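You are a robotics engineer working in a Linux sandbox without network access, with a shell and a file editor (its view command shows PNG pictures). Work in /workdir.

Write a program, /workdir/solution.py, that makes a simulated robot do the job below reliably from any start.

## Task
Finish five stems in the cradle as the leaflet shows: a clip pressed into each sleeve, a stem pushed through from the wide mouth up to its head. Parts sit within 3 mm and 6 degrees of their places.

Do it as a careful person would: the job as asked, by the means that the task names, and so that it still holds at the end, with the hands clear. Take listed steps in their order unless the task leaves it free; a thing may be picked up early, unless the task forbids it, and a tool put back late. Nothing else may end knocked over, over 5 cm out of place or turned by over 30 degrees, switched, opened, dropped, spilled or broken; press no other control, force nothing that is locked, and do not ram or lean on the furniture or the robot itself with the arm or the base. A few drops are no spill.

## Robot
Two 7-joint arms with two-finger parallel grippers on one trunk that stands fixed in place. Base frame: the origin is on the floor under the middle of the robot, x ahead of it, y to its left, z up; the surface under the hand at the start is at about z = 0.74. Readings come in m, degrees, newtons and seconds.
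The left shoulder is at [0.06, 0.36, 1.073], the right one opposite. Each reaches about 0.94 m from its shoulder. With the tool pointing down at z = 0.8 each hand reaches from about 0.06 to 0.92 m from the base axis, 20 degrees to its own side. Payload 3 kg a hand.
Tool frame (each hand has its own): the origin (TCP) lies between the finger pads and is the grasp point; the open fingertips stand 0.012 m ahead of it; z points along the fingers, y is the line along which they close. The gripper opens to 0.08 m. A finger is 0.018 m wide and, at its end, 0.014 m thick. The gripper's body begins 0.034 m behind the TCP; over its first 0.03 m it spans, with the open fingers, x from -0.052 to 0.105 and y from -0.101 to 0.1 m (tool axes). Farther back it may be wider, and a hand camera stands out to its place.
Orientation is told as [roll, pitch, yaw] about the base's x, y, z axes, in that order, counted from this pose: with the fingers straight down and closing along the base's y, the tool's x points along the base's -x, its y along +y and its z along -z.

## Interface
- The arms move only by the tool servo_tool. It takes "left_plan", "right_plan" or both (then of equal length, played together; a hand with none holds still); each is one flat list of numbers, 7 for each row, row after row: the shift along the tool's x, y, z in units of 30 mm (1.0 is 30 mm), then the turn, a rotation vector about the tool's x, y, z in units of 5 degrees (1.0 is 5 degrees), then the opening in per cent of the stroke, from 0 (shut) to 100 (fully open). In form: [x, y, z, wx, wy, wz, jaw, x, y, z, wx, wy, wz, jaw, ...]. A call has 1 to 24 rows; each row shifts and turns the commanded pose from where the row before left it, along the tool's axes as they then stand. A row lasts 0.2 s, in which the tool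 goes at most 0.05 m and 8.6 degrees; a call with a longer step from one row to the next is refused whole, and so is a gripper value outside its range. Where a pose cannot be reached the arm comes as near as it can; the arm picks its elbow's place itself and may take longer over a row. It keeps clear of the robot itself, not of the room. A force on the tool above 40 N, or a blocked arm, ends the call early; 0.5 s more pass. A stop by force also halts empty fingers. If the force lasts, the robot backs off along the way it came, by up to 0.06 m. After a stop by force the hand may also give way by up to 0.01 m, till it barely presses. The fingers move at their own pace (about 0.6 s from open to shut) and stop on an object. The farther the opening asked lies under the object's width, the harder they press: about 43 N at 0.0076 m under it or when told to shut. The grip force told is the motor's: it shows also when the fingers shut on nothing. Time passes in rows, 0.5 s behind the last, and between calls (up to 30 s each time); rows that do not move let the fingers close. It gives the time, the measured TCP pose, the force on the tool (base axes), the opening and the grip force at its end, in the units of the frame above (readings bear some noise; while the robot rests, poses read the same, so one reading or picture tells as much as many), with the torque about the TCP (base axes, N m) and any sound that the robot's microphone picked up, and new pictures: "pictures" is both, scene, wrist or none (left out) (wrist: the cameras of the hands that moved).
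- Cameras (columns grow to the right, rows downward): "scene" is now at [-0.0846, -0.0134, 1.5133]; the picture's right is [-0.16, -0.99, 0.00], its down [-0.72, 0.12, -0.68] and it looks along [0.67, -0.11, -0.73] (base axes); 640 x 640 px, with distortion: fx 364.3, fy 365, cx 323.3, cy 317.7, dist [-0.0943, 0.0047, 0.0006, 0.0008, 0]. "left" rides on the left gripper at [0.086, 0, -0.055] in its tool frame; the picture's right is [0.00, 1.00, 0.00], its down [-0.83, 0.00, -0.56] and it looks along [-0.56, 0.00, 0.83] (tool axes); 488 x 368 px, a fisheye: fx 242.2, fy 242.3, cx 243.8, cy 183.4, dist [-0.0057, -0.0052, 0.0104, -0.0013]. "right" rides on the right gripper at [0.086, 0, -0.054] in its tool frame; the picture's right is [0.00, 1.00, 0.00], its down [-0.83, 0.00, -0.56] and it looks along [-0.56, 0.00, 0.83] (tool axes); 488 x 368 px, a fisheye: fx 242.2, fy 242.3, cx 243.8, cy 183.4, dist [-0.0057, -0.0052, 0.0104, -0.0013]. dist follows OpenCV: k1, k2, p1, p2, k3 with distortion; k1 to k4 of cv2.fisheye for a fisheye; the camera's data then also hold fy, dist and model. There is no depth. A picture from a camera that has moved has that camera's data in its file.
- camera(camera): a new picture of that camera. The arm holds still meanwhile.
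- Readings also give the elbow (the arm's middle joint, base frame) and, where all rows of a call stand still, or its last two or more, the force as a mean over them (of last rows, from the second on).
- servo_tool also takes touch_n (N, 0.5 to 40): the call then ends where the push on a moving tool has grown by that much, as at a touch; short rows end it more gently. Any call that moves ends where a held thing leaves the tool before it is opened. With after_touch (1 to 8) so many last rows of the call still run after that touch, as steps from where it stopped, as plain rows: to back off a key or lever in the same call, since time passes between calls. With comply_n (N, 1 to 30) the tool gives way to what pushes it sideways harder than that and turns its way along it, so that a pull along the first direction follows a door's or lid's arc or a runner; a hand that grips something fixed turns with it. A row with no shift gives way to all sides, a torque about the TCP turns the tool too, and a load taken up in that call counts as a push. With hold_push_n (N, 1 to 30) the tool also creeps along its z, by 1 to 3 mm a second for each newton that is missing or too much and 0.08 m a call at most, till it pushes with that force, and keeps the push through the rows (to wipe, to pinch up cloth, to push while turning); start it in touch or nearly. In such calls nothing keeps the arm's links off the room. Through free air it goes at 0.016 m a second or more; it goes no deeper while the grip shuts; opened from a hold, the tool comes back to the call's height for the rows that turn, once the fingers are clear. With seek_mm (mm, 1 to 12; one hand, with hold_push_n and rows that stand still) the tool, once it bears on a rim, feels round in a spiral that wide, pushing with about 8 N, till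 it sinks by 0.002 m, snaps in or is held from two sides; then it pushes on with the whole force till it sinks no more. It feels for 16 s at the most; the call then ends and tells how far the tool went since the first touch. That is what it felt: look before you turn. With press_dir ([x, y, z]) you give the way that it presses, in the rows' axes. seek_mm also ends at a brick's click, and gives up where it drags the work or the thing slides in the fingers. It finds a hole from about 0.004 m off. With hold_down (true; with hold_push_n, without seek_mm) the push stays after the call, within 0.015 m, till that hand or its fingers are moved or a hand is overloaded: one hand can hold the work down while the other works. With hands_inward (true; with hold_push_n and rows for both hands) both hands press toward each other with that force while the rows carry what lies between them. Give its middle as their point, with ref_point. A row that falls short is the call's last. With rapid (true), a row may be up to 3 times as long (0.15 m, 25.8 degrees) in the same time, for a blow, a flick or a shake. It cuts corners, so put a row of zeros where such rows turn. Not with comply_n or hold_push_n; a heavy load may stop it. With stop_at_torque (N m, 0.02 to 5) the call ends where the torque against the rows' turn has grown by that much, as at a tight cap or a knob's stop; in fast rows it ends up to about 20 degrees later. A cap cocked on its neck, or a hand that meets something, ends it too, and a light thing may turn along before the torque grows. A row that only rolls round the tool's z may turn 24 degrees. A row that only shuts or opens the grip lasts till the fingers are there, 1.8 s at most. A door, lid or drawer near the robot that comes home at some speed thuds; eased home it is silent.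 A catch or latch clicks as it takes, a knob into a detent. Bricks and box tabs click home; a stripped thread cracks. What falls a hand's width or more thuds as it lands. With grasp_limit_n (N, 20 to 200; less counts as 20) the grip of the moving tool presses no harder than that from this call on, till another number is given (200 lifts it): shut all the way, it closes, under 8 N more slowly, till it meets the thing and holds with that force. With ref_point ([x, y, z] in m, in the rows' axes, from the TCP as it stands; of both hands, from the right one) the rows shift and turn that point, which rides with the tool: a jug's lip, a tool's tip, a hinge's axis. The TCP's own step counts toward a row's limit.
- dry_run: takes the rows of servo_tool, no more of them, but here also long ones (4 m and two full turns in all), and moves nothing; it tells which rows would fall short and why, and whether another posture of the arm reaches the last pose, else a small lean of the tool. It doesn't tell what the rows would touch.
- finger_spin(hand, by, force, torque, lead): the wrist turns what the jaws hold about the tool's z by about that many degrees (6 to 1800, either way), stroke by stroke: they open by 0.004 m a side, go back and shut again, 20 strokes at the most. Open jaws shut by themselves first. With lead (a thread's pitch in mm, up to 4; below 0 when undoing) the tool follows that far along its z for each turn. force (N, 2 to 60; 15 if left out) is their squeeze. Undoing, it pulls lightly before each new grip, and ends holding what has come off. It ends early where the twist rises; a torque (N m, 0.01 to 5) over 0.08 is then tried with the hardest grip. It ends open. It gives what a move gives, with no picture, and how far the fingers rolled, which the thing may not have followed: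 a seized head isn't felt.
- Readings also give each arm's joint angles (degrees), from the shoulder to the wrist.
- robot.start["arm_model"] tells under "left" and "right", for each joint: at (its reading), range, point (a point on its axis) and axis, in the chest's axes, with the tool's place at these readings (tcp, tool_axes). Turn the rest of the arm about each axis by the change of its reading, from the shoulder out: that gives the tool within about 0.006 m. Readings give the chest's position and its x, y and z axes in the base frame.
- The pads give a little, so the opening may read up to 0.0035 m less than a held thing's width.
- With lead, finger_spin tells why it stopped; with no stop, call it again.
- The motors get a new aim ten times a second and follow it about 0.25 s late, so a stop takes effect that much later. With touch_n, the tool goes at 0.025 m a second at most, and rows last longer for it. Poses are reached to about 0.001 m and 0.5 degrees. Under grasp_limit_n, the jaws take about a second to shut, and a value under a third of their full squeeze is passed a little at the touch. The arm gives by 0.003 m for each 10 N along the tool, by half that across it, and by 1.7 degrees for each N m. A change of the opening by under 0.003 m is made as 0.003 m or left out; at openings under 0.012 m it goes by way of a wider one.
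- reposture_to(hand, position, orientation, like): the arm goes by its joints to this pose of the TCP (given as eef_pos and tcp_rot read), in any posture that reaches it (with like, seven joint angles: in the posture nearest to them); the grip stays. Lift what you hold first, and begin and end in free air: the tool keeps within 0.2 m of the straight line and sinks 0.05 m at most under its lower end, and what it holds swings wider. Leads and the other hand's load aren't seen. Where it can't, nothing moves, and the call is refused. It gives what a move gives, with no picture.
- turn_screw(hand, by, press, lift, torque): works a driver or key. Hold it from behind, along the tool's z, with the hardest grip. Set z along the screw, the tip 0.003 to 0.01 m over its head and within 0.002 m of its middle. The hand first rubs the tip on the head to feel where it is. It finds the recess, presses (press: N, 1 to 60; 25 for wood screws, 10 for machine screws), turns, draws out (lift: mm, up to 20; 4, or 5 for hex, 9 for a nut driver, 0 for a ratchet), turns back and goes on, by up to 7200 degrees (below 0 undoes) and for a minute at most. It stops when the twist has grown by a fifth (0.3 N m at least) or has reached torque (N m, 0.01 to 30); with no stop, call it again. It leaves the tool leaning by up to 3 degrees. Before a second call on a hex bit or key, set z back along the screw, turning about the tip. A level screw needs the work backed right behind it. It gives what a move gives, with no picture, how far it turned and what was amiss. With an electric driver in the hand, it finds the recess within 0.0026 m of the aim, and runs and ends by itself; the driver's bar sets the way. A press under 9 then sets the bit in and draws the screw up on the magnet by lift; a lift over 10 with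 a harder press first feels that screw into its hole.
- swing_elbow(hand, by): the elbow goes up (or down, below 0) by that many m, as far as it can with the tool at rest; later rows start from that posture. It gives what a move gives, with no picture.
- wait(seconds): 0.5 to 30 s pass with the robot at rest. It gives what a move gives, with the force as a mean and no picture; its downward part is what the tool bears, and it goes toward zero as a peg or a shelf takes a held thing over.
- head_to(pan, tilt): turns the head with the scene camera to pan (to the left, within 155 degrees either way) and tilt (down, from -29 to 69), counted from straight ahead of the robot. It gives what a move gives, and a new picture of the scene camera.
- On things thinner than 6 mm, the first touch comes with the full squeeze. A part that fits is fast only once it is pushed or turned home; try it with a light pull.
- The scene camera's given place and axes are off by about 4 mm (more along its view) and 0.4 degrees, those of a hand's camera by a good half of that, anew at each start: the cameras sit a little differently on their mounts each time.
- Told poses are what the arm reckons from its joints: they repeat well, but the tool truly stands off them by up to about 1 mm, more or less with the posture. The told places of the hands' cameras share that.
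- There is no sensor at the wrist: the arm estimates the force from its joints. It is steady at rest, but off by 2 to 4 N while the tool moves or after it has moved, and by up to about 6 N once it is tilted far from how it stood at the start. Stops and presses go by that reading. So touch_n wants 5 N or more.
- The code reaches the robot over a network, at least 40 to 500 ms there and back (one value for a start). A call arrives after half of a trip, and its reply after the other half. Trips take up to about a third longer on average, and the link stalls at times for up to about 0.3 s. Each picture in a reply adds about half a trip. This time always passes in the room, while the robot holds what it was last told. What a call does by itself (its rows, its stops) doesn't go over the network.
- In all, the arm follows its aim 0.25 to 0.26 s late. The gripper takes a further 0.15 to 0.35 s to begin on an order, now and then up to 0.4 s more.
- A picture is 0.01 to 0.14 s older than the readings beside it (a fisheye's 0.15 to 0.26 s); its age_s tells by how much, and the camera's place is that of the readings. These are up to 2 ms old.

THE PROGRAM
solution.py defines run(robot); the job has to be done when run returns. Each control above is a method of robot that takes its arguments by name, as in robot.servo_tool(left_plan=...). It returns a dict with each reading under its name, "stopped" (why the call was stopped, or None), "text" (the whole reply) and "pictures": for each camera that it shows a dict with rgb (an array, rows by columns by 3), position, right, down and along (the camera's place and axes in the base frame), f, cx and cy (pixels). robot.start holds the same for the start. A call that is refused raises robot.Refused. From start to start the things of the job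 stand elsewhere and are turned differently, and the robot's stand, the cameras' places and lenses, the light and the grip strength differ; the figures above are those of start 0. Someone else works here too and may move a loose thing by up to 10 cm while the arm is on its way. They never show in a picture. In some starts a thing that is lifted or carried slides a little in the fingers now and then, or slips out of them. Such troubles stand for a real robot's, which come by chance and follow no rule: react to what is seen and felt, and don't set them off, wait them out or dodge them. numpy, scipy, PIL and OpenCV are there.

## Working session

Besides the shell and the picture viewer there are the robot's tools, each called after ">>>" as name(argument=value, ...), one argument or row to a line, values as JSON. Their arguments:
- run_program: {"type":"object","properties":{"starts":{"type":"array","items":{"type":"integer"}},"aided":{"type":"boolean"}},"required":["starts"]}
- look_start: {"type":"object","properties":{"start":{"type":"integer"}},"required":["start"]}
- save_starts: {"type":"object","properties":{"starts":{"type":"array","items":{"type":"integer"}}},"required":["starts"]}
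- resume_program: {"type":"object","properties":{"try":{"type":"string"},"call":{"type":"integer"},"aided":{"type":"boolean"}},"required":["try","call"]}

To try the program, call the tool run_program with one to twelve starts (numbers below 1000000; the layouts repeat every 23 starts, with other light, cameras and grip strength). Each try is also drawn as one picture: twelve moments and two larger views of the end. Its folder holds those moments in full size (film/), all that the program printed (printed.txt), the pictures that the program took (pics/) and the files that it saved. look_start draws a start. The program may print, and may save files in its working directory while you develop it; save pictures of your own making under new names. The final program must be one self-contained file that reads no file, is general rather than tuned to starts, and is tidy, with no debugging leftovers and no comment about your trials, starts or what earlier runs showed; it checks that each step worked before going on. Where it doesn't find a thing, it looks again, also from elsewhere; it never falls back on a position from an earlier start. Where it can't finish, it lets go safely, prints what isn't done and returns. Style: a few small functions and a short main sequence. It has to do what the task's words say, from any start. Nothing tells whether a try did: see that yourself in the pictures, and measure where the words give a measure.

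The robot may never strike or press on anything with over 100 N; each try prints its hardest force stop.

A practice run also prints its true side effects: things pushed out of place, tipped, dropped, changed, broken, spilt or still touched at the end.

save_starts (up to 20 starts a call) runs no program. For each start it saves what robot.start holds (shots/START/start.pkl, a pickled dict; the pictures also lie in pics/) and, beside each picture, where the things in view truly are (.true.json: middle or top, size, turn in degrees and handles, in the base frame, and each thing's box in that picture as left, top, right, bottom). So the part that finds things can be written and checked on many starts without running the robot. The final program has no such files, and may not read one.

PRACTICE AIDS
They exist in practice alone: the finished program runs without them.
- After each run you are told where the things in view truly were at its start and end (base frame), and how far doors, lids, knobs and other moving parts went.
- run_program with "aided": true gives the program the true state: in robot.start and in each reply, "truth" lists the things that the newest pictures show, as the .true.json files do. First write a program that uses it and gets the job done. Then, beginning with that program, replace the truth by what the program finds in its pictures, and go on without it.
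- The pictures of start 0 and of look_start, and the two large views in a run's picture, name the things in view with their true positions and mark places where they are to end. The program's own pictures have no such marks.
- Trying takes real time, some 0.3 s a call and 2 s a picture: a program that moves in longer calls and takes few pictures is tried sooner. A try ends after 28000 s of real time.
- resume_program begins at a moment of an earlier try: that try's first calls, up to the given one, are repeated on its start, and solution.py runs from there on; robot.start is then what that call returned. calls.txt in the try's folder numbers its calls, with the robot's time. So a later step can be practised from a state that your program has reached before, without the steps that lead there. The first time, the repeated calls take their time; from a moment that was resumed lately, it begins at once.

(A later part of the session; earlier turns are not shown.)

```bash
cd /workdir; cat src/d_arms.py src/e_plan.py
```

```text
# ---------------------------------------------------------------- the arms

class Hand:
    """One arm. Rows are relative, so the commanded pose (aim, angles) is kept here."""

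    def __init__(self, robot, name):
        self.robot, self.name = robot, name
        self.side = 1 if name == 'left' else -1
        self.shoulder = 1000 * np.add(robot.start['chest position'], robot.start['arm_model'][name]['point'][0])
        self.snaps = 0
        self.read(robot.start)
        self.sync()
        self.jaw = self.gap
        place, axes = camera_pose(robot.start['pictures'][name])
        self.camera_place, self.camera_axes = self.axes.T @ (place - self.p), axes @ self.axes

    def read(self, reply):
        self.p = np.array(reply[self.name + '_eef_pos']) * 1000
        self.axes = turn('xyz', reply[self.name + '_tcp_rot']) @ FINGERS_DOWN
        self.gap = reply[self.name + '_finger_gap'] * 1000
        self.swivel, self.twist = reply[self.name + '_joint angles'][2::4]
        self.snaps += reply['text'].count('snap') - reply['text'].count('pop')

    def sync(self):
        self.aim, self.angles = self.p, angles_of(self.axes, bearing(self.p - self.shoulder) + self.side * self.twist)

    def reach(self, p, angles):
        """How a pose strains the arm (infinitely, if it is too far or the wrist cannot turn so), and the yaw as the wrist counts it."""
        along = attitude(angles)[..., 2]
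        to_wrist = p - 207 * along - self.shoulder
        span = np.hypot((to_wrist * along).sum(axis=-1), np.linalg.norm(np.cross(to_wrist, along), axis=-1) - 88)
        twist = wrap(self.side * (bearing(to_wrist) - np.asarray(angles)[..., 0]) - 45) + 45
        possible = (span > 330) & (span < 714.5) & (np.abs(twist - 45) < 140)
        return np.where(possible, (np.maximum(span - 706, 0) / 6) ** 2, np.inf), bearing(to_wrist) - self.side * twist

    def rows(self, way, step, swing):
        """Servo rows through a list of (place, angles), from the commanded pose on."""
        rows, p, angles = [], self.aim, self.angles
        for goal, goal_angles in way:
            count = int(np.ceil(max(np.linalg.norm(goal - p) / step, np.linalg.norm(goal_angles - angles) / swing, 1)))
            for next_p, next_angles in zip(np.linspace(p, goal, count + 1)[1:], np.linspace(angles, goal_angles, count + 1)[1:]):
                axes = attitude(angles)
                spin = Rotation.from_matrix(axes.T @ attitude(next_angles)).as_rotvec(degrees=True)
                rows.append(np.r_[axes.T @ (next_p - p) / 30, spin / 5, np.clip(self.jaw / 0.8, 0, 100)])
                p, angles = next_p, next_angles
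        return rows

    def follow(self, way, jaw=None, step=45, swing=8, rest=0, **options):
        """Moves through the poses; False if the move was stopped."""
        self.jaw = self.jaw if jaw is None else jaw
        rows = self.rows(way + way[-1:] * rest, step, swing)
        for first in range(0, len(rows), 24):
            reply = self.robot.servo_tool(**{self.name + '_plan': np.ravel(rows[first:first + 24]).tolist()}, **options)
            self.read(reply)
            if 'left the tool' in reply['text']:
                self.read(self.robot.wait(seconds=1))
            if reply['stopped'] or 'out of reach' in reply['text']:
                self.sync()
                return False
        self.aim, self.angles = way[-1]
        return True

    def go(self, p, angles=None, **options):
        return self.follow([(p, self.angles if angles is None else angles)], **options)

    def rise(self, by, **options):
        return self.go(self.aim + by * UP, **options)

    def grip(self, jaw, **options):
        return self.go(self.aim, jaw=jaw, **options)

    def settle(self, p, within):
        """Moves to p nearby, and corrects the aim till the hand is measured to stand there."""
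        if np.linalg.norm(p - self.p) > 2:
            self.go(p, rest=1)
        for _ in range(4):
            if (np.abs(p - self.p) < within).all() or not self.go(self.aim + 0.7 * (p - self.p), rest=1):
                break

    def lower(self, p):
        """Lowers the hand to p; False if it touched something on the way."""
        self.settle(np.r_[p[:2], self.p[2]], 0.9)
        for height, within in ((p[2] + 9, 1.5), (p[2], 0.4)):
            if not any(self.p[2] < height + 1 or self.rise(height - self.p[2], touch_n=6) for _ in range(2)):
                return self.p[2] < p[2] + 2
            self.settle(np.r_[p[:2], min(height, self.p[2] + 2)], [0.7, 0.7, within])
        return True

    def press(self, snaps):
        """Presses down with a growing force till there are more snaps than this, and eases off without pulling."""
        start, down = self.p, 0.15 * heading(bearing(self.shoulder - self.p)) - UP
        for depth in (5, 3, 3, 3, 3):
            if self.snaps <= snaps:
                self.go(self.aim + depth * down + (start - self.p) * [0.6, 0.6, 0], step=1.7)
        self.go(self.p - 0.5 * UP, step=3, rest=1)
        return self.snaps > snaps

    def wound_up(self):
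        return abs(self.swivel) > 55 and not self.holds()

    def unwind(self):
        """Brings the elbow back on top; the hand has to be in free air."""
        like = [-self.side * bearing(self.p - self.shoulder), 0, 0, 120, 0, 60, self.twist]
        orientation = Rotation.from_matrix(self.axes @ FINGERS_DOWN).as_euler('xyz', degrees=True)
        with contextlib.suppress(self.robot.Refused):
            self.read(self.robot.reposture_to(hand=self.name, position=list(self.p / 1000), orientation=list(orientation), like=like))
        self.sync()

    def let_go(self):
        self.grip(min(self.gap + 13, 80))
        self.rise(20, step=10)

    def holds(self):
        return self.jaw == 0 and self.gap > 3

    def look(self):
        self.go(self.aim, rest=1)
        return View(self.robot.camera(camera=self.name)['pictures'][self.name], self, self.p)


# ---------------------------------------------------------------- planning

def hand_model():
    """Points on the underside of the shut hand, and how far each moves with the opening."""
    across = np.linspace(-1, 1, 15)
    fingers = np.vstack([grid(xs, across * outer, [z]) for xs, outer, z in (
        ((-8.7, 0, 8.7), 14, 12), ((-8.7, 8.7), 14, 4), ((-8.7, 8.7), 15, -6), ((-8.7, 8.7), 28, -20))])
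    body = np.vstack([grid((-21, 0, 21), np.linspace(-100, 100, 23), [-33.5]), grid((-32, 32), across * 100, [-70]),
                      grid((-52, -36), (-16, 0, 16), (-39, -77)), grid((74, 90, 107), (-20, -7, 7, 20), (-46, -79)),
                      grid((-50, 50), (-30, 0, 30), (-105, -200))])
    spread = np.r_[np.resize(across / 2, len(fingers)), np.zeros(len(body))]
    return np.vstack([fingers, body]), np.outer(spread, [0, 1, 0])


HAND_POINTS, HAND_SPREAD = hand_model()


def hand_points(p, angles, opening):
    return p[..., None, :] + (HAND_POINTS + np.multiply.outer(opening, HAND_SPREAD)) @ np.swapaxes(attitude(angles), -1, -2)


def grasp_table(middle, angles, opening, cost, lies=0, square=False, depth=None):
    """Hand poses in a part's frame, with `middle` at a depth between the pads, or else at their lowest edge.

    `lies` is the hand's yaw to the part once the jaws have turned it; a square grasp holds it by its ends.
    """
    if depth is None:
        between = np.array([0, 0, 12]) + np.outer(np.sign(angles[:, 1]), [-8.7, 0, 0])
        middle = middle + np.outer(np.abs(np.sin(np.radians(angles[:, 2]))) * (opening / 2 + 14), UP)
    else:
        between = np.outer(depth, [0, 0, 1])
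    table = np.recarray(len(angles), [('tcp', float, 3), ('angles', float, 3), ('opening', float), ('cost', float),
                                      ('lies', float), ('square', bool)])
    table.tcp = middle - np.einsum('nij,nj->ni', attitude(angles), between)
    table.angles, table.opening, table.cost, table.lies, table.square = angles, opening, cost, lies, square
    return table


def patch_shift(lean, depth):
    """A leaning pad touches a part in a triangle: how far behind that its lowest corner is."""
    return np.sign(lean) * np.minimum(0.67 * depth / np.tan(np.radians(2 * np.abs(lean) + 1e-6)), 2 + depth / 2.2)


def sleeve_grasps():
    """By the ends, or across the barrel; an askew sleeve turns between the jaws."""
    leans = (0, 15, 25, 35, 45, -15)
    yaw, lean, x, z = grid((90, -90), leans, (0, -3, 3), (-3, 1.5)).T
    middle = heading(yaw) * patch_shift(lean, 8 - z)[:, None] + np.c_[x, 0 * x, z]
    ends = grasp_table(middle, np.c_[yaw, lean, 0 * yaw], 80.0, abs(lean - 27) / 20 + abs(x) / 2 + (z + 3) / 3,
                       yaw, (lean > 20) & (x == 0))
    lies, askew, lean, x = grid((0, 180), range(-45, 46, 15), leans, (-23, 28)).T
    middle = heading(lies + askew) * patch_shift(lean, 7)[:, None] + np.c_[x, 0 * x, 0 * x - 4.5]
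    sides = grasp_table(middle, np.c_[lies + askew, lean, 0 * lean], 28 + 0.7 * abs(askew),
                        2 + abs(askew) / 15 + abs(lean - 20) / 20, lies)
    return np.concatenate([ends, sides]).view(np.recarray)


def clip_grasps(kind):
    """Besides the square grasps: askew ones, ones by an edge, and ones in which a finger sweeps the clip along."""
    length, width, height = 2 * SHAPES[kind][0].max(axis=0)
    yaw, lean, roll, aside, sweep = grid(np.arange(-180, 180, 7.5), (0, 10, 20, 25, 30, 35, 45, -15), (0, -4, 4),
                                         range(-2, 3), (0, -3, 3, -16, 16, -28, 28)).T
    lies = np.round(yaw / 90) * 90
    square = (abs(yaw) == 90) & (lean >= 20) & (roll == 0) & (aside == 0) & (sweep == 0)
    opening = abs(heading(yaw)) @ [width, length, 0] + 7 + 2 * np.maximum(abs(sweep) - 1, 0)
    depth = height - np.where(square, 2.9, 1.0)
    patch = (depth - abs(roll) * (opening + 28) / 115) / np.sin(np.radians(2 * abs(lean) + 1)) * 2
    overhang = np.maximum(np.where(abs(lies) == 90, width, length) - patch, 0)
    cost = (((yaw - lies) / 20) ** 2 + abs(yaw - lies) * overhang / 20 + abs(sweep) / 8 + abs(aside) / 2 + abs(roll) / 2
            + abs(lean - 22) / 30)
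    shift = patch_shift(lean, depth) + aside * np.where(lean == 0, 4.2, 2)
    middle = heading(yaw) * shift[:, None] + heading(yaw + 90) * sweep[:, None] + np.outer(height / 2 - depth, UP)
    return grasp_table(middle, np.c_[yaw, lean, roll], opening, cost, lies, square)[(roll == 0) | (abs(sweep) < 4)]


def presses():
    """Poses of the shut hand in which its lowest point is at the origin."""
    yaw, lean, roll, along = grid(range(-180, 180, 15), (0, 10, 20, 30, 40, 50, -15), range(-16, 17, 8), (-1, 0, 1)).T
    middle = heading(yaw + 90) * (14 * np.sign(roll) + 10 * along)[:, None]
    cost = abs(roll) / 6 + abs(along) + abs(lean) / 20
    return grasp_table(middle, np.c_[yaw, lean, roll], 0.0, cost)[(roll == 0) | (along == 0)]


def tip_grasps(kind, lean, shift):
    """A clip that is taken by its ends at one lean and let go at the other falls on its next face."""
    yaw = np.array([90.0] if 'side' in kind else [90.0, -90.0])
    middle = heading(yaw) * shift + (0.6 + SHAPES[kind][0][:, 2].min()) * UP
    return grasp_table(middle, np.c_[yaw, 0 * yaw + lean, 0 * yaw], 19.0, 0, yaw)


def roll_grasps(side):
    """A sleeve that is taken by its ends at one lean and let go at the other rolls on, its pocket rising from this side."""
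    yaw, middle = grid((90, -90), (22.5, 12.5)).T
    table = grasp_table(np.zeros(3), np.c_[yaw, middle + 22.5 * side * np.sign(yaw), 0 * yaw], 80.0, 0, yaw, depth=7.8 + 0 * yaw)
    table.tcp += attitude(table.angles) @ [3, 0, 0]
    return table


def head_grasps(rolled):
    """Grasps of a stem's head. Rolled towards the robot, the arm reaches farther."""
    lean, roll, depth = grid((-26, -20, -14, -7, 0), range(0, -19, -2), (6.5, 8, 9.5)).T
    cost = abs(roll) / 8 + abs(lean + 17) / 20 + abs(depth - 7) / 3
    return grasp_table(np.array([1.5, 0, 0]), np.c_[0 * lean, lean, roll * rolled], 17.0, cost, depth=depth)


def carrying_grasps():
    """Upright grasps of a stem, by choice of its head."""
    along, yaw, depth = grid((6, 45, 65, 85, 105, 125, 145), (0, 180), (9.5, 11)).T
    cost = (along > 6) * (2.5 + abs(along - 85) / 30) + yaw / 90 + (depth - 9.5)
    return grasp_table(np.outer(along, [1, 0, 0]), np.c_[yaw, 0 * yaw, 0 * yaw], np.where(along > 6, 12.0, 18.0), cost, depth=depth)


def combs():
    """Poses of the open hand astride a stem's shaft, just behind the tip's hinge."""
    yaw, lean = grid((0, 180), range(-20, 41, 10)).T
    return grasp_table(np.array([180, 0, 0]), np.c_[yaw, lean, 0 * yaw], 26.0, abs(lean) / 20, depth=5 + 0 * yaw)


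def pushes():
    """Poses of the shut hand in which a fingertip's corner stands behind a stem's head, beside the cord."""
    yaw, lean = grid((90, 100, 110), (25, 35, 40, 45, 50)).T
    table = grasp_table(np.array([0, 1.5, 0]), np.c_[yaw, lean, 0 * yaw], 0.0, abs(lean - 40) / 15 + (yaw - 90) / 20, depth=12 + 0 * yaw)
    table.tcp -= attitude(table.angles) @ [8.7, -14, 0]
    return table


def nudges():
    """Poses of the half open hand in which the lowest corner of a pad is at the origin and faces along x."""
    yaw, lean, roll = grid((90, -90), (25, 35), range(-20, 21, 5)).T
    table = grasp_table(3 * heading(yaw), np.c_[yaw, lean, roll], 26.0, abs(roll) / 5, depth=12 + 0 * yaw)
    table.tcp += attitude(table.angles) @ [8.7, 0, 0] - attitude(table.angles)[..., 1] * 13 * np.sign(yaw)[:, None]
    return table


GRASPS = {kind: clip_grasps(kind) if 'clip' in kind else sleeve_grasps() for kind in SHAPES if kind[:4] in ('clip', 'slee')}
PRESSES, PUSHES, COMBS, NUDGES = presses(), pushes(), combs(), nudges()
STEM_CARRIES, STEM_GRASPS, STEM_HOLDS = carrying_grasps(), head_grasps(False), head_grasps(True)


def pose_on(part, grasp):
    return part.at(grasp.tcp), grasp.angles + [part.yaw, 0, 0]


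@dataclass(eq=False)
class Move:
    """A way to bring a part to a goal: the hand, its grasp, and its poses at both ends."""
    cost: float
    hand: Hand
    grasp: np.record
    part: Thing
    goal: Thing
    start: tuple
    end: tuple

    def carried(self, point):
        """Where a point on the part's x axis is now, if the part has not slid since the jaws centred it."""
        in_tool = (self.part.at(point) - self.start[0]) @ attitude(self.start[1]) * [1, 0, 1]
        return self.hand.p + self.hand.axes @ in_tool


def cost_of(move):
    return move.cost


class Room:
    """The free space above the table. After failures, doubt makes the choice among grasps vary."""

    def __init__(self, heights, doubt=0):
        self.doubt = doubt
        margins = (1, 2, 4, 7, 12)
        grown = [maximum_filter(heights, 2 * margin + 1) for margin in margins]
        self.maps = [tops + (margin - 1) / 2 * (tops > TABLE + 20) for tops, margin in zip(grown, margins)]

    def leeway(self, points):
        """How many of the five ever wider margins round each set of points are free."""
        cells = cell_of(points)
        return sum((heights[cells] < points[..., 2]).all(axis=-1) for heights in self.maps)

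    def cost(self, hand, p, angles, opening):
        """What the hand risks in each of the poses: infinite if it is blocked or out of reach."""
        cost = hand.reach(p, angles)[0]
        near = np.flatnonzero(cost < np.inf)
        for some in np.array_split(near, len(near) // 1000 + 1) * (len(near) > 0):
            leeway = self.leeway(hand_points(p[some], angles[some], np.broadcast_to(opening, len(p))[some]))
            cost[some] += np.array([np.inf, 6, 3, 1.2, 0.4, 0])[leeway]
        return cost

    def cheapest(self, hands, part, *stages):
        """The best move of a part. Each stage is a table of grasps and the place where the hand takes them up."""
        moves = []
        for hand in hands:
            cost = stages[0][0].cost + self.doubt * np.random.random(len(stages[0][0]))
            for grasps, place in stages:
                left = np.isfinite(cost)
                if left.any():
                    cost[left] += self.cost(hand, *pose_on(place, grasps[left]), grasps.opening[left])
            best = cost.argmin()
            start, end = [pose_on(place, grasps[best]) for grasps, place in (stages[0], stages[-1])]
            moves.append(Move(cost[best], hand, stages[0][0][best], part, stages[-1][1], start, end))
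        return min(moves, key=cost_of)

    def straight(self, hands, part, goals):
        """The best move that finishes with a part: to a goal, the first ones rather, or else over on its next face."""
        if part.kind.startswith('sleeve on'):
            side = 1 if part.kind.endswith('left') else -1
            move = self.cheapest(hands, part, (roll_grasps(side), part), (roll_grasps(-side), part))
            return replace(move, goal=replace(part, kind='sleeve'))
        if part.kind not in ('sleeve', 'clip'):
            move = self.cheapest(hands, part, (tip_grasps(part.kind, -22, -7), part), (tip_grasps(part.kind, 47, 6), part))
            return replace(move, goal=replace(part, kind='clip on its side', yaw=move.end[1][0] - 90))
        square, shut = [GRASPS[part.kind][GRASPS[part.kind].square] for _ in range(2)]
        shut.opening = 0
        moves = [self.cheapest(hands, part, (square, part), (shut, replace(goal, p=goal.p + 5 * UP))) for goal in goals]
        moves = [replace(move, goal=goal, end=pose_on(goal, move.grasp)) for move, goal in zip(moves, goals)]
        return min(moves, key=lambda move: move.cost + goals.index(move.goal))

    def aside(self, hands, part, goals, spots):
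        """The best move to a free spot from which the part can go straight on."""
        pick = self.cheapest(hands[:1], part, (GRASPS[part.kind], part))
        moves = []
        for spot, yaw in itertools.product(spots if pick.cost < np.inf else [], range(0, 360, 30)):
            p, angles = pose_on(Thing(part.kind, spot, yaw + pick.grasp.lies - pick.grasp.angles[0]), pick.grasp)
            risk = self.cost(pick.hand, p[None], angles[None], pick.grasp.opening)[0]
            if risk < 2:
                goal = Thing(part.kind, spot, yaw)
                onward = min(self.straight(hands, goal, goals).cost, 6)
                moves.append(replace(pick, cost=pick.cost + risk + onward, goal=goal, end=(p, angles)))
        return min(moves, key=cost_of, default=replace(pick, cost=np.inf))

    def drag(self, hands, part):
        """The best way to slide a clip under a fingertip to where it can be gripped."""
        top, plain = SHAPES[part.kind][0][:, 2].max() * UP, GRASPS[part.kind][GRASPS[part.kind].cost < 1.5]
        moves = []
        for length, way in grid((20, 35, 50, 75, 100), range(0, 360, 15)):
            path = part.p + np.outer(np.linspace(0, length, 13), heading(way))
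            floor = self.maps[1][cell_of(path)]
            goal = replace(part, p=np.r_[path[-1, :2], floor[-1]] + top)
            if floor[2:].max() < part.p[2] and goal.p[0] > min(part.p[0], FRONT):
                onward = self.cheapest(hands, goal, (plain, goal)).cost + length / 30 + (part.p[2] - goal.p[2]) / 4
                if onward < min([9] + [move.cost for move in moves]):
                    move = self.cheapest(hands, part, *[(PRESSES, replace(part, p=p + top)) for p in path[::4]])
                    moves.append(replace(move, cost=move.cost / 2 + onward, goal=goal))
        return moves
```

```bash
cd /workdir; cat src/f_job.py src/g_steps.py src/i_main.py
```

```text
# ---------------------------------------------------------------- moving about

CRUISE = TABLE + 62


class Unfinished(Exception):
    """A step of the job cannot be done."""


class Mishap(Exception):
    """A part was lost on the way, or would not go in."""


class Rig:
    """Both hands and the bench that they work on."""

    def __init__(self, robot):
        self.left, self.right = self.hands = [Hand(robot, 'left'), Hand(robot, 'right')]
        self.bench = Bench()

    def other(self, hand):
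        return self.left if hand is self.right else self.right

    def room(self, hand):
        """The free space for a hand. The other one is in its way only while it holds something."""
        heights, other = self.bench.heights(), self.other(hand)
        if other.holds():
            paint(heights, np.vstack(hand_points(other.p + grid((-50, 50), (-50, 50), [0]), other.angles, 40)))
        return Room(heights)

    def glide(self, hand, p, angles, **options):
        """Takes the hand up, over everything on the table and clear of the leaflet, to a pose at or above p."""
        room, way = self.room(hand), []
        if np.linalg.norm(hand.aim - hand.p) > 2.5:
            hand.sync()
        angles = np.r_[hand.reach(p, angles)[1], angles[1:]]
        count = int(max(np.linalg.norm(p - hand.aim) / 38, np.linalg.norm(angles - hand.angles) / 7.8)) + 2
        for index, pose in enumerate(np.linspace(np.r_[hand.aim, hand.angles], np.r_[p, angles], count)):
            q, turned = pose[:3], pose[3:]
            q[2] += max(CRUISE - hand_points(q, turned, hand.jaw)[:, 2].min(), 0)
            inward = q + np.outer(np.arange(0, 200, 4) * (0 < index < count - 1), heading(bearing(hand.shoulder - q)))
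            way.append((inward[np.argmax(room.cost(hand, inward, np.tile(turned, (50, 1)), 80) < 1.1)], turned))
        return hand.follow(way[:1] + way, rest=1, **options)

    def park(self, hand):
        p = np.array([480.0, 540 * hand.side, 1020])
        if apart(hand.aim, p) > 50:
            twist = np.clip(hand.side * (bearing(p - hand.shoulder) - hand.angles[0]), -80, 170)
            self.glide(hand, p, np.array([bearing(p - hand.shoulder) - hand.side * twist, 0, 0]))
        if hand.wound_up() and apart(hand.p, p) < 50:
            hand.unwind()

    def travel(self, hand, p, angles, **options):
        if not self.other(hand).holds():
            self.park(self.other(hand))
        if hand.wound_up():
            self.park(hand)
        return self.glide(hand, p, angles, **options)

    def carry(self, hand, p, angles):
        if not self.travel(hand, p, angles) or not hand.holds():
            raise Mishap

    def look_at(self, p, offsets, hands=None):
        """A picture of p, with the camera at one of the offsets from it: by choice, as far off as the first."""
        yaw, lean, index = grid(range(-180, 180, 15), range(0, 51, 10), range(len(offsets))).T
        angles, offsets = np.c_[yaw, lean, 0 * yaw], offsets[index.astype(int)]
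        axes, distance = attitude(angles), np.linalg.norm(offsets, axis=1)
        askew = np.degrees(np.arccos(np.clip((axes @ [0.31, 0, -0.95] * offsets).sum(axis=1) / distance, -1, 1)))
        options = []
        for hand in hands or self.hands:
            poses = p + offsets - axes @ hand.camera_place
            cost = (abs(distance - distance[0]) / 15 + np.where(askew < 24, askew / 25, np.inf)
                    + abs(hand.reach(poses, angles)[1] - hand.angles[0]) / 120 + apart(hand.aim, p) / 300)
            cost[askew < 24] += 2 * self.room(hand).cost(hand, poses[askew < 24], angles[askew < 24], 80)
            options.append((cost.min(), hand, poses[cost.argmin()], angles[cost.argmin()]))
        for cost, hand, pose, angles in sorted(options, key=lambda option: option[0]):
            if cost < np.inf and self.travel(hand, pose, angles, jaw=80):
                if pose[2] < hand.aim[2]:
                    hand.go(pose, touch_n=8)
                return hand.look()
        return None

    def look_down(self, p, heights, hands=None):
        return self.look_at(p, np.outer(heights, UP), hands)

    def sweep(self, shift, height):
        """Pictures of the whole work area."""
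        stops = [(self.right, 625, -270), (self.right, 830, -270), (self.right, 830, -70), (self.right, 625, -70),
                 (self.left, 625, 390), (self.left, 830, 390), (self.left, 830, 170), (self.left, 625, 170)]
        views = [self.look_down(np.array([x, y, TABLE]) + shift, [height, height + 40], [hand]) for hand, x, y in stops]
        return [view for view in views if view]

    def note_all(self, views):
        self.bench.note([part for view in views if view for part in self.bench.dark_parts(view) + self.bench.stems(view)])

    def survey(self):
        """Calibrates the hand cameras, and finds the cradle and the parts."""
        views = self.sweep(np.zeros(3), 230)
        for hand in self.hands:
            hand.camera_place += np.median([camera_offset(view)[0] for view in views if view.hand is hand], axis=0)
        views = [View(view.picture, view.hand, view.tcp) for view in views]
        cradle = spot_cradle(views) or spot_cradle(views + self.sweep(np.array([-40, 90, 0]), 280))
        if not cradle:
            raise Unfinished('the cradle was not found')
        close, front = [self.look_down(cradle.at(p), [200, 230, 260]) for p in ([0, np.mean(STRIP), 0], [-165, 50, 0])]
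        self.bench.note([stem for view in views for stem in find_stems(view)])
        self.bench.furnish(fit_cradle(close, cradle), find_bar(front), views)
        self.note_all(views + [close, front])


# ---------------------------------------------------------------- sleeves and clips

def inspect(rig, part, hands=None):
    """Looks closely at a part, twice if it is not as expected. Gives it as it lies (None if it is gone) and the hand that saw it."""
    bench, kind = rig.bench, part.kind.split()[0]
    for attempt in range(4):
        aside = np.random.uniform(-7, 7, 3) * min(bench.doubt(part) + attempt, 2)
        view = rig.look_down(part.p + aside, [80, 95, 110, 130, 160, 200] if kind == 'clip' else [160, 190, 230], hands)
        bench.things = [thing for thing in bench.things if thing is not part]
        near = [seen for seen in (bench.dark_parts(view) if view else []) if seen.kind == kind and apart(seen.p, part.p) < 45]
        if not near:
            break
        expected, seen = part, min(near, key=lambda seen: apart(seen.p, part.p) - 30 * seen.score)
        part = read_clip(view, seen) if kind == 'clip' else read_sleeve(view, seen)
        if part.score < 0.3:
            break
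        bench.note([part])
        if apart(part.p, expected.p) < 12 and part.kind in (kind, expected.kind):
            return part, view.hand
    rig.note_all([rig.look_down(part.p, [230, 270])])
    return None, None


def plan(rig, part, goals, hands):
    """The next move for a part: straight on if that is safe enough, else to a better place."""
    heights, doubt = rig.bench.heights(part), rig.bench.doubt(part)
    if on_block(part):
        heights[heights == POSTS] -= 8
    room = Room(heights, doubt)
    move = room.straight(hands, part, goals)
    if move.cost < 4:
        return move
    spots = rig.bench.free_spots(part)[:60:6]
    moves = [room.aside(sorted(rig.hands, key=lambda other: other is not hand), part, goals, spots) for hand in hands]
    move = min(moves + [replace(move, cost=move.cost + 2)], key=cost_of)
    if 'clip' in part.kind and move.cost > 8 - 3 * doubt:
        return min([replace(move, cost=move.cost + 3 * doubt)] + room.drag(hands, part), key=cost_of)
    return move


def take(rig, move):
    """Grips the part and lifts it; True if the jaws hold it."""
    hand, (p, angles) = move.hand, move.start
    if not rig.travel(hand, p, angles, jaw=move.grasp.opening) or not hand.lower(p):
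        return False
    hand.grip(0, grasp_limit_n=30)
    move.start = hand.p, angles_of(hand.axes, angles[0])
    move.end[0][2] += hand.p[2] - p[2]
    hand.rise(25, step=10)
    if hand.holds():
        rig.bench.things.remove(move.part)
    return hand.holds()


def drag(rig, move):
    """Slides the part under the shut fingers' tip."""
    hand, (p, angles) = move.hand, move.start
    if rig.travel(hand, p, angles, jaw=0) and hand.lower(p):
        hand.rise(-3, step=1.5)
        hand.go(hand.aim + move.end[0] - p, step=4, rest=1)
        rig.bench.things.remove(move.part)
        rig.bench.note([move.goal])
    hand.rise(20, step=10)


def set_down(rig, move):
    rig.carry(move.hand, *move.end)
    move.hand.lower(move.end[0])
    move.hand.let_go()
    rig.bench.note([move.goal])


def size_up(rig, part, goals):
    """The next move for a part, as the hand that is to make it sees the part; None if it is gone or cannot be moved."""
    part, seer = inspect(rig, part)
    move = part and plan(rig, part, goals, rig.hands)
    if part and move.hand is not seer and move.cost < np.inf:
        part, seer = inspect(rig, part, [move.hand])
        move = part and plan(rig, part, goals, [seer])
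    return move if part and move.cost < np.inf else None


def fetch(rig, kind, goals):
    """Gets a part into a hand that can set it in one of the goals, moving it about first if need be."""
    bench, move = rig.bench, None
    for search in range(5):
        for _ in range(9):
            if not bench.loose(kind):
                break
            part = move.goal if move and move.goal in bench.things else max(bench.loose(kind), key=bench.promise)
            move = size_up(rig, part, goals)
            if move and move.grasp.opening == 0:
                bench.setbacks.append(move.part.p)
                drag(rig, move)
            elif not move or not take(rig, move):
                bench.setbacks.append(move.part.p if move else part.p)
            elif move.goal in goals:
                return move
            else:
                set_down(rig, move)
        rig.note_all(rig.sweep(np.array([45, 100, 0]) * (-1) ** search, 190))
    raise Unfinished(f'no {kind} could be taken')


def in_hand(view, move):
    """The held part as the picture shows it; the jaws have centred it, so it can only be off to their side."""
    held = replace(move.goal, p=move.goal.p + view.tcp - move.end[0])
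    return view.fit(held, [0, 5, 0])


def seat_sleeve(rig, stations):
    """Sets a sleeve in one of these stations. Till it is seen to lie between the lips, the jaws centre it anew."""
    seats = [station.seat for station in stations]
    move = fetch(rig, 'sleeve', seats)
    hand, station = move.hand, stations[seats.index(move.goal)]
    rig.carry(hand, *move.end)
    view = hand.look()
    p = hand.p + rig.bench.seat_in(view, station).p - in_hand(view, move).p
    for play in (1.2, 1.4, 2):
        if hand.lower(p) and not hand.holds():
            hand.grip(0)
        hand.let_go()
        station.sleeve = rig.bench.sleeve_in(hand.look(), station, play)
        if station.sleeve:
            return
        hand.grip(80)
    raise Mishap


def press_clip(rig, stations):
    """Presses a clip into the sleeve of one of these stations, till it is heard to snap in."""
    pockets = [pocket_of(station.sleeve) for station in stations]
    move = fetch(rig, 'clip', pockets)
    hand, (p, angles), station = move.hand, move.end, stations[pockets.index(move.goal)]
    rig.carry(hand, p + heading(angles[0]) * (22 - 29 * np.tan(np.radians(53 - angles[1]))), angles)
    view = hand.look()
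    pocket, held, snaps = pocket_of(view.fit(station.sleeve, [3, 3, 2])), in_hand(view, move), hand.snaps
    for target in pocket.at([(0, 0, 0), (0, -1, 0), (0, 1, 0), (1.3, 0, 0), (-1.3, 0, 0)]):
        hand.settle(view.tcp + target - held.p + 3 * UP, 0.45)
        hand.rise(-3, step=1.5)
        if hand.press(snaps):
            hand.grip(23)
        station.clip = hand.snaps > snaps
        if station.clip:
            return hand.rise(20, step=10)
        hand.grip(0)
        hand.rise(5)
    raise Mishap


def lay_down(rig, hand):
    """Lays the sleeve or clip that a hand holds on a free spot of the table."""
    spots = rig.bench.free_spots(Thing('sleeve' if hand.gap > 13 else 'clip', hand.p, 0)) + 16 * UP
    costs = rig.room(hand).cost(hand, spots, np.tile(hand.angles, (len(spots), 1)), 80)
    spot = spots[np.argmin(costs + np.arange(len(spots)) / 50)]
    if rig.travel(hand, spot, hand.angles):
        hand.lower(spot - 12 * UP)
    hand.let_go()


def check_sleeves(rig):
    """Looks at each seated sleeve. One that two looks do not show to lie properly counts as loose again."""
    for station in [station for station in rig.bench.stations if station.sleeve and not station.stem]:
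        for heights in ([130, 160, 200], [160, 190, 230]):
            view = rig.look_down(station.seat.p, heights)
            seen = view and rig.bench.sleeve_in(view, station, 2.4)
            station.sleeve = seen if seen and (station.clip or read_sleeve(view, seen) is seen) else None
            if station.sleeve:
                break
        rig.note_all([view])


def recover(rig):
    """Lays down what a hand still holds, and looks round for what was laid down, lost or pushed aside."""
    hand = min(rig.hands, key=lambda hand: hand.p[2])
    if hand.holds():
        lay_down(rig, hand)
    rig.note_all([rig.look_down(np.r_[hand.p[:2], TABLE], [190, 230, 270])])
    check_sleeves(rig)


# ---------------------------------------------------------------- the job

STEPS = {'sleeve': seat_sleeve, 'clip': press_clip, 'stem': insert_stem}


def missing(bench):
    """For each kind of part that is not yet in everywhere, in the leaflet's order: the stations that lack it."""
    lacking = {kind: [station for station in bench.stations if not getattr(station, kind)] for kind in STEPS}
    return {kind: stations for kind, stations in lacking.items() if stations}


def assemble(rig):
    mishaps = 0
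    while todo := missing(rig.bench):
        kind = next(iter(todo))
        try:
            STEPS[kind](rig, todo[kind])
            if kind == 'clip' and kind not in missing(rig.bench):
                check_sleeves(rig)
        except Mishap:
            mishaps += 1
            if mishaps > 15:
                raise Unfinished(f'the {kind} step keeps going wrong')
            recover(rig)


def run(robot):
    rig = Rig(robot)
    try:
        rig.survey()
        assemble(rig)
    except Unfinished as trouble:
        undone = ', '.join(f'{len(stations)} {kind}(s)' for kind, stations in missing(rig.bench).items())
        print(f'Not finished: {trouble}. Not in place: {undone or "all parts"}.')
    for hand in sorted(rig.hands, key=lambda hand: hand.p[2]):
        if hand.holds():
            lay_down(rig, hand)
        rig.park(hand)
```

```bash
cd /workdir; cat src/h_stems.py
```

```text
# ---------------------------------------------------------------- stems

MOUTH, ALONG = np.array([-34.0, 0, 0]), np.array([1.0, 0, 0])
HEAD, HINGE, READY = np.zeros(3), 203 * ALONG, 228
STEM_LEVELS = (REST_HEIGHT, TABLE + 4)
DODGES = [(3, -2), (3, 1), (0, -2.5), (0, 1.5), (-1.5, -0.5), (4.5, -1), (1.5, -4), (1.5, 3), (-3, -2.5), (-3, 1.5), (1, -1)]


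def look_at_stem(rig, hand, stem, along, sides):
    """A picture of a place on a stem, with the camera so far to one of its sides."""
    view = rig.look_at(stem.at([along, 0, 0]), grid((0, 45, 90), sides, (135, 160)) @ turn('z', stem.yaw).T, [hand])
    if not view:
        raise Mishap
    return view


def meet(view, point, origin, normal):
    """Where the camera's ray through the point meets a plane."""
    return view.place + (point - view.place) * ((origin - view.place) @ normal) / ((point - view.place) @ normal)


def triangulate(above, side, shaft, point):
    """Where a point of a stem is that one view shows: the other view's line of the shaft tells its height."""
    line = side.fit(shaft, [0, 15, 7], side.unlike_stem)
    if line.score < 0.3:
        raise Mishap
    return meet(above, point, side.place, np.cross(line.p - side.place, heading(line.yaw)))


def plan_stem(rig, stem, sleeve, doubt):
    """The best grasp. Its goal is home, unless the hand would have to roll to reach that: then it lets go short."""
    room, moves = Room(rig.bench.heights(stem), doubt), []
    stages = [(STEM_GRASPS, stem)] + [(STEM_HOLDS, stem_in(sleeve, short, -3)) for short in range(235, 110, -15)]
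    for short in (30, 45, 60, 75, 90, 105):
        move = room.cheapest([rig.right], stem, *stages, (STEM_HOLDS, stem_in(sleeve, short, -1.5)))
        moves.append(replace(move, cost=move.cost + 2 + (short / 70) ** 4))
    home = room.cheapest([rig.right], stem, *stages, (STEM_HOLDS, stem_in(sleeve, 12)), (STEM_HOLDS, stem_in(sleeve, 0, 14)))
    if home.end[1][2] > -7:
        moves.append(replace(home, goal=stem_in(sleeve, 0, -0.5), end=(home.end[0] - 14.5 * UP, home.end[1])))
    return min(moves, key=cost_of)


def in_lane(bench):
    """The loose stems that the cord of another would be dragged over on its way into the cradle."""
    return [stem for stem in bench.loose('stem') if bench.cradle.local(stem.at([HEAD, HINGE]))[:, 1].max() > -415]


def next_stem(bench, stems, doubt):
    """While the lane has to be cleared, the outermost stem in it; else the innermost of all."""
    lane = [stem for stem in in_lane(bench) if stem in stems] * (len(in_lane(bench)) > 1)
    return max(lane or stems, key=lambda stem: stem.at(HINGE / 2)[1] * (-1 if lane else 1) + 60 * doubt * np.random.random())


def choose_stem(rig, doubt):
    """Looks afresh at the stem that is next, from above and from a side; gives it, and whether it lies level."""
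    bench = rig.bench
    middle = next_stem(bench, bench.loose('stem'), doubt).at([70, 0, 0])
    above = rig.look_down(middle + np.random.uniform(-15, 15, 3) * doubt, [200, 230, 260], [rig.right])
    seen = bench.stems(above, 0.55 - 0.05 * doubt) if above else []
    bench.things = [thing for thing in bench.things if thing.kind != 'stem' or apart(thing.at([70, 0, 0]), middle) > 20]
    bench.note(seen)
    seen = [stem for stem in seen if stem in bench.things and apart(stem.at([70, 0, 0]), middle) < 125]
    if not seen:
        return None, False
    stem = next_stem(bench, seen, doubt)
    side = look_at_stem(rig, rig.right, stem, 30, (-115, 115))
    stem.p = triangulate(above, side, Thing('shaft', stem.at([88, 0, 0]), stem.yaw), stem.p)
    seen = fit_stem(side, fit_stem(side, stem, [14, 0, 0]), [2, 2, 1])
    height = min(STEM_LEVELS, key=lambda height: abs(height - stem.p[2]))
    if seen.score < 0.35 or abs(height - stem.p[2]) > 2.8:
        stem.p[2] = max(stem.p[2] - 3 * doubt * np.random.random(), TABLE + 4)
        return stem, False
    stem.p = np.r_[stem.at([stem.local(seen.p)[0], 0, 0])[:2], height]
    return stem, True


def set_aside(rig, stem, doubt):
    """Lays a stem on the table beyond the lane, its cord trailed out behind it; True if that was done."""
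    hand, heights = rig.right, rig.bench.heights(stem)
    places = [Thing('stem', rig.bench.cradle.at([-110, y, 4.8]), rig.bench.cradle.yaw) for y in range(-540, -399, 35)]
    ground = level(np.arange(-15, 230, 3), np.arange(-21, 22, 3), 0)
    place = min(places, key=lambda place: (heights[cell_of(place.at(ground))] > TABLE).sum())
    move = Room(heights, doubt).cheapest([hand], stem, (STEM_CARRIES, stem), (STEM_CARRIES, place))
    if move.cost == np.inf or not take(rig, move):
        return False
    p, angles = pose_on(place, move.grasp)
    angles[0] = hand.reach(p, angles)[1]
    way = [(np.r_[p[:2], hand.aim[2]] - behind * heading(place.yaw), angles) for behind in (120, 0)]
    done = hand.follow(way, step=20, swing=4, rest=1) and hand.holds()
    if done:
        hand.lower(p)
        hand.grip(move.grasp.opening)
    hand.rise(25, step=10)
    rig.bench.note([place if done else replace(stem, p=stem.p + (hand.p - move.start[0]) * [1, 1, 0])])
    return done


def roll_stem(rig, stem):
    """Rolls a stem a quarter turn towards its freer side, under the shut fingers' tip."""
    level_tip = PRESSES[PRESSES.cost == 0]
    others = [stem.local(other.p)[1] for other in rig.bench.loose('stem') if other is not stem]
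    travel = 11 if min(others, key=abs, default=1) < 0 else -11
    stages = [(level_tip, replace(stem, p=stem.at([85, aside, 2.5]))) for aside in (-travel / 4, travel * 3 / 4)]
    move = Room(rig.bench.heights(stem)).cheapest([rig.right], stem, *stages)
    if move.cost < np.inf:
        drag(rig, replace(move, goal=stem))


def take_flat(rig, move):
    """Takes a stem by its head. One that the jaws feel to stand on edge is put down again and rolled over."""
    if not take(rig, move):
        return False
    if abs(move.hand.gap - 10.3) < 1.3:
        return True
    move.hand.lower(move.start[0])
    move.hand.let_go()
    rig.bench.note([move.part])
    roll_stem(rig, move.part)
    return False


def fetch_stem(rig, sleeve):
    """Clears the lane of all other stems, and gets one into the right hand with its head flat between the jaws."""
    bench, doubt = rig.bench, 0
    for _ in range(20):
        if not bench.loose('stem'):
            spots = bench.cradle.at(grid((-110, 40), (-470, -270, -70), [0])) + np.random.uniform(-30, 30, 3)
            rig.note_all([rig.look_down(spot, [220, 260]) for spot in spots])
            continue
        stem, lies_level = choose_stem(rig, doubt)
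        if stem:
            move, crowded = plan_stem(rig, stem, sleeve, doubt), set(in_lane(bench)) - {stem}
            if crowded or move.cost == np.inf or not lies_level:
                doubt *= not set_aside(rig, stem, doubt)
            elif take_flat(rig, move):
                return move
        doubt = min(doubt + 0.25, 2)
    raise Unfinished('no stem could be taken')


def swing_stem(hand, p, angles):
    """Swings the held stem round just above the table, its tip on a straight way, and trails its cord out on the way to p."""
    turned, height = np.r_[hand.reach(p, angles)[1], angles[1:]], max(p[2], hand.aim[2]) + 18
    ends = [q + HINGE[0] * heading(a[0]) for q, a in ((hand.aim, hand.angles), (p - 60 * heading(angles[0]), turned))]
    way = [(np.r_[hinge[:2], height] - HINGE[0] * heading(between[0]), between)
           for hinge, between in zip(np.linspace(*ends, 8), np.linspace(hand.angles, turned, 8))]
    return hand.follow(way + [(np.r_[p[:2], height], turned)], step=22, swing=4.5, rest=1) and hand.holds() and hand.lower(p)


def sight_tip(rig, move, sleeve):
    """Looks at the stem that is held ready with the other hand's camera: its tip's hinge and end, as they stand to the sleeve."""
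    ready = stem_in(sleeve, READY)
    above, side = [look_at_stem(rig, rig.left, ready, 200, sides) for sides in ((0, -20, 20), (-115, 115))]
    line = above.fit(Thing('shaft', ready.at([140, 0, 0]), ready.yaw), [0, 15, 5], above.unlike_stem)
    tip, landmark = fit_tip(above, line), above.fit(sleeve, [3, 3, 0])
    hinge, felt = triangulate(above, side, line, tip.p), move.carried(HINGE)
    if min(line.score, tip.score, landmark.score) < 0.3 or np.linalg.norm(hinge - ready.at(HINGE)) > 28:
        raise Mishap
    if abs(hinge[2] - felt[2]) < 3.5:
        hinge = meet(above, tip.p, (hinge + 2 * felt) / 3, UP)
    end = meet(above, tip.at([22, 0, 0]), hinge, turn('ZX', [ready.yaw, move.end[1][2]])[:, 2])
    return hinge + sleeve.p - landmark.p, end + sleeve.p - landmark.p


def comb_tip(rig, move, sleeve, hinge):
    """Straightens the held stem's folded tip: in the nearest lane, it is drawn back between the other hand's pads."""
    hand, start, forward = move.hand, move.hand.aim, heading(sleeve.yaw)
    shift = rig.bench.stations[-1].seat.p - sleeve.p
    stem = Thing('stem', hinge + shift - HINGE[0] * forward, sleeve.yaw)
    p, angles = Room(rig.bench.heights()).cheapest([rig.left], stem, (COMBS, stem)).start
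    rig.left.rise(25)
    if hand.go(start + shift, step=15, rest=1) and rig.travel(rig.left, p, angles, jaw=26) and rig.left.lower(p):
        rig.left.grip(9)
        hand.go(hand.aim - 50 * forward, step=4, touch_n=7)
    rig.left.grip(26)
    rig.left.rise(30, step=10)
    hand.follow([(start - 50 * forward, hand.angles), (start, hand.angles)], step=15, rest=1)


def steady(rig, sleeve):
    """Holds a sleeve down in its seat with the left hand's fingertip, clear of the right hand's lane."""
    hand, heights = rig.left, rig.bench.heights()
    paint(heights, sleeve.at(grid((-400, -100), (-130, 130), [400])))
    move = Room(heights).cheapest([hand], sleeve, (PRESSES, replace(sleeve, p=sleeve.at([2, 0, 19]))))
    p, angles = move.start
    if move.cost == np.inf or not rig.travel(hand, p, angles, jaw=0):
        return rig.park(hand)
    if hand.lower(p - 7 * UP):
        hand.rise(-3.5, step=1.5)


def feed(hand, sleeve, to_hand, side):
    """Feeds the shaft's blunt end through the bore; where it catches, it is drawn back and tried a little to each side."""
    for aside, higher in DODGES:
        hinge = sleeve.local(hand.p - to_hand)
        if hand.go(hand.aim + (40 - hinge[0]) * heading(sleeve.yaw), step=2.2, touch_n=7):
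            return True
        depth = sleeve.local(hand.p - to_hand)[0]
        if depth < MOUTH[0] - 4:
            break
        back = [hand.aim - 4 * heading(sleeve.yaw), sleeve.at([depth - 4, side * aside, higher]) + to_hand]
        hand.follow([(p, hand.angles) for p in back], rest=1)
    return False


def enter(move, sleeve, hinge, end):
    """Lines the held stem up with the sleeve, leads its hinged tip into the mouth and on through the bore; False if it misses."""
    hand, in_tool = move.hand, (hinge - move.hand.p) @ move.hand.axes
    straighten = Rotation.align_vectors([heading(sleeve.yaw)], [hinge - move.carried(HEAD)])[0].as_matrix()
    angles, bent = angles_of(straighten @ attitude(hand.angles), hand.angles[0]), unit(straighten @ (end - hinge)) @ turn('z', sleeve.yaw)
    side = np.sign(bent[1])
    way = sleeve.at(MOUTH - [30 * bent, 18 * bent, 16 * unit(bent + ALONG), (11, -2.5 * side, 0.5), (6, -1.5 * side, 0.7)])
    hand.go(way[0] - straighten @ hand.axes @ in_tool, angles, step=5)
    to_hand = -hand.axes @ in_tool
    hand.settle(way[0] + to_hand, 0.7)
    if not hand.follow([(p + to_hand + hand.aim - hand.p, angles) for p in way[1:]], step=2.5, rest=1, touch_n=7):
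        return False
    hand.settle(way[-1] + to_hand, 0.7)
    return feed(hand, sleeve, to_hand, side)


def level_out(move, sleeve):
    """Brings a threaded stem's head onto the sleeve's axis, from above, so that the stem bears down on the sleeve."""
    hand = move.hand
    on_axis = hand.aim + sleeve.at(sleeve.local(move.carried(HEAD)) * ALONG) - move.carried(HEAD)
    hand.follow([(on_axis + higher * UP, hand.angles) for higher in (1.5, -0.5)], step=2, rest=1)


def thread(rig, move, sleeve, start):
    """Gets the held stem's tip through the sleeve, which the other hand holds meanwhile."""
    for attempt in range(4):
        hinge, end = sight_tip(rig, move, sleeve)
        if attempt < 3 and unit(end - hinge) @ heading(sleeve.yaw) < 0.78:
            comb_tip(rig, move, sleeve, hinge)
            continue
        steady(rig, sleeve)
        if enter(move, sleeve, hinge, end):
            level_out(move, sleeve)
            rig.left.rise(20, step=10)
            return rig.park(rig.left)
        drawn_back = move.hand.go(start, step=8, rest=1) and move.hand.holds()
        rig.left.rise(20, step=10)
        if not drawn_back:
            break
    raise Mishap


def push_on(move, sleeve):
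    """Pushes a threaded stem to its goal. It rides a little low, lest it lift the sleeve off its seat."""
    hand, forward = move.hand, heading(sleeve.yaw)
    near = move.goal.p - 14 * forward + hand.p - move.carried(HEAD)
    if not hand.go(near + hand.aim - hand.p - 0.5 * UP, touch_n=7) and apart(hand.p, near) > 20:
        raise Mishap
    hand.settle(near, 0.6)
    hand.go(hand.aim + 17 * forward, step=2, touch_n=7)


def set_upright(rig, sleeve, side):
    """Turns a sleeve that has rolled over in its seat upright again: a pad pushes its pocket on top, a fingertip settles it."""
    stages = [(NUDGES, Thing('pad', sleeve.at([1.5, side * off, 3]), sleeve.yaw - side * 90)) for off in (13.5, 6)]
    move = Room(np.maximum(rig.bench.fixed, rig.bench.leaflet)).cheapest(rig.hands, sleeve, *stages)
    hand, (p, angles) = move.hand, move.start
    if move.cost < np.inf and rig.travel(hand, p, angles, jaw=26) and hand.lower(p):
        hand.follow([(hand.aim + move.end[0] - p + rise * UP, hand.angles) for rise in (0, 7)], step=1.5)
        hand.rise(20, step=10)
    steady(rig, sleeve)
    stroke = [(rig.left.aim - side * by * heading(sleeve.yaw + 90), rig.left.angles) for by in (4, -2, 0)]
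    rig.left.follow(stroke, step=1.5, rest=1)
    rig.left.rise(20, step=10)


def found_upright(rig, sleeve):
    """Looks at a sleeve from straight above, and sets it upright if it is not."""
    view = rig.look_down(sleeve.p, [120, 150, 190])
    side = view and rolled_over(view, view.fit(sleeve, [3, 3, 2]))
    if side:
        set_upright(rig, sleeve, side)
    return not side


def sight_head(rig, sleeve, short):
    """The stem that is in an upright sleeve, how far its head still is from the mouth, and whether it lies flat."""
    for heights in ([120, 150, 190], [140, 170], [190, 230], [120, 150]):
        if view := rig.look_down(stem_in(sleeve, short).at([15, 0, 0]), heights):
            seen, stem = view.fit(sleeve, [3, 3, 2]), stem_in(sleeve, short)
            for reach in ([20, 2, 0], [2, 2, 1]):
                stem = fit_stem(view, stem, reach, seen)
            upright = not rolled_over(view, seen) or found_upright(rig, sleeve)
            if upright and min(stem.score, seen.score) > 0.4 and apart(seen.p, sleeve.p) < 3.5:
                return stem, -stem_in(seen).local(stem.p)[0], roll_of(view, stem) == 0
    raise Unfinished('a stem is not seen to lie in its sleeve')


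def push_home(rig, sleeve, stem):
    """Pushes the stem on with a fingertip, till its head is felt to meet the sleeve."""
    behind = replace(stem, p=stem.at([-6, 0, 0]))
    move = Room(rig.bench.heights()).cheapest([rig.right, rig.left], stem, (PUSHES, behind), (PUSHES, stem_in(sleeve, 3)))
    hand, (p, angles) = move.hand, move.start
    if move.cost < np.inf and rig.travel(hand, p, angles, jaw=0) and hand.lower(p):
        hand.go(hand.aim + move.end[0] - p + 7 * heading(sleeve.yaw), touch_n=6)
        hand.go(hand.p - 3 * heading(sleeve.yaw))
        hand.rise(25, step=10)


def put_back(rig, move, start):
    """Draws a held stem out of the sleeve, and lays it where it was taken."""
    hand = move.hand
    rig.park(rig.left)
    if hand.holds():
        hand.go(np.r_[start[:2], hand.aim[2]], step=8)
        swing_stem(hand, *move.start)
    hand.let_go()
    rig.bench.note([move.part])


def release_stem(rig, move, sleeve):
    """Lets go of a threaded stem; gives it as it lies and how short it is. If it has rolled over, it is gripped again."""
    hand, p, angles, head = move.hand, move.hand.p, move.hand.angles, move.carried(HEAD)
    hand.grip(17)
    hand.go(hand.aim - 25 * hand.axes[:, 2], step=8)
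    stem, short, flat = sight_head(rig, sleeve, -stem_in(sleeve).local(head)[0])
    if not flat:
        p = p - stem.local(head)[0] * heading(sleeve.yaw)
        if rig.travel(hand, p, angles, jaw=19) and hand.lower(p):
            hand.grip(0)
        raise Mishap
    return stem, short


def insert_stem(rig, stations):
    """Pushes a stem through the sleeve of the first of these stations, till its head is seen to be home."""
    sleeve = stations[0].sleeve
    move = fetch_stem(rig, sleeve)
    start = move.end[0] + stem_in(sleeve, READY).p - move.goal.p
    try:
        if not swing_stem(move.hand, start, move.end[1]):
            raise Mishap
        thread(rig, move, sleeve, start)
        push_on(move, sleeve)
        stem, short = release_stem(rig, move, sleeve)
    except Mishap:
        put_back(rig, move, start)
        raise
    for _ in range(3):
        if short > 1.8:
            push_home(rig, sleeve, stem)
            stem, short, _ = sight_head(rig, sleeve, 0)
    if short > 2.5:
        raise Unfinished('a stem does not go home')
    stations[0].stem = True
```

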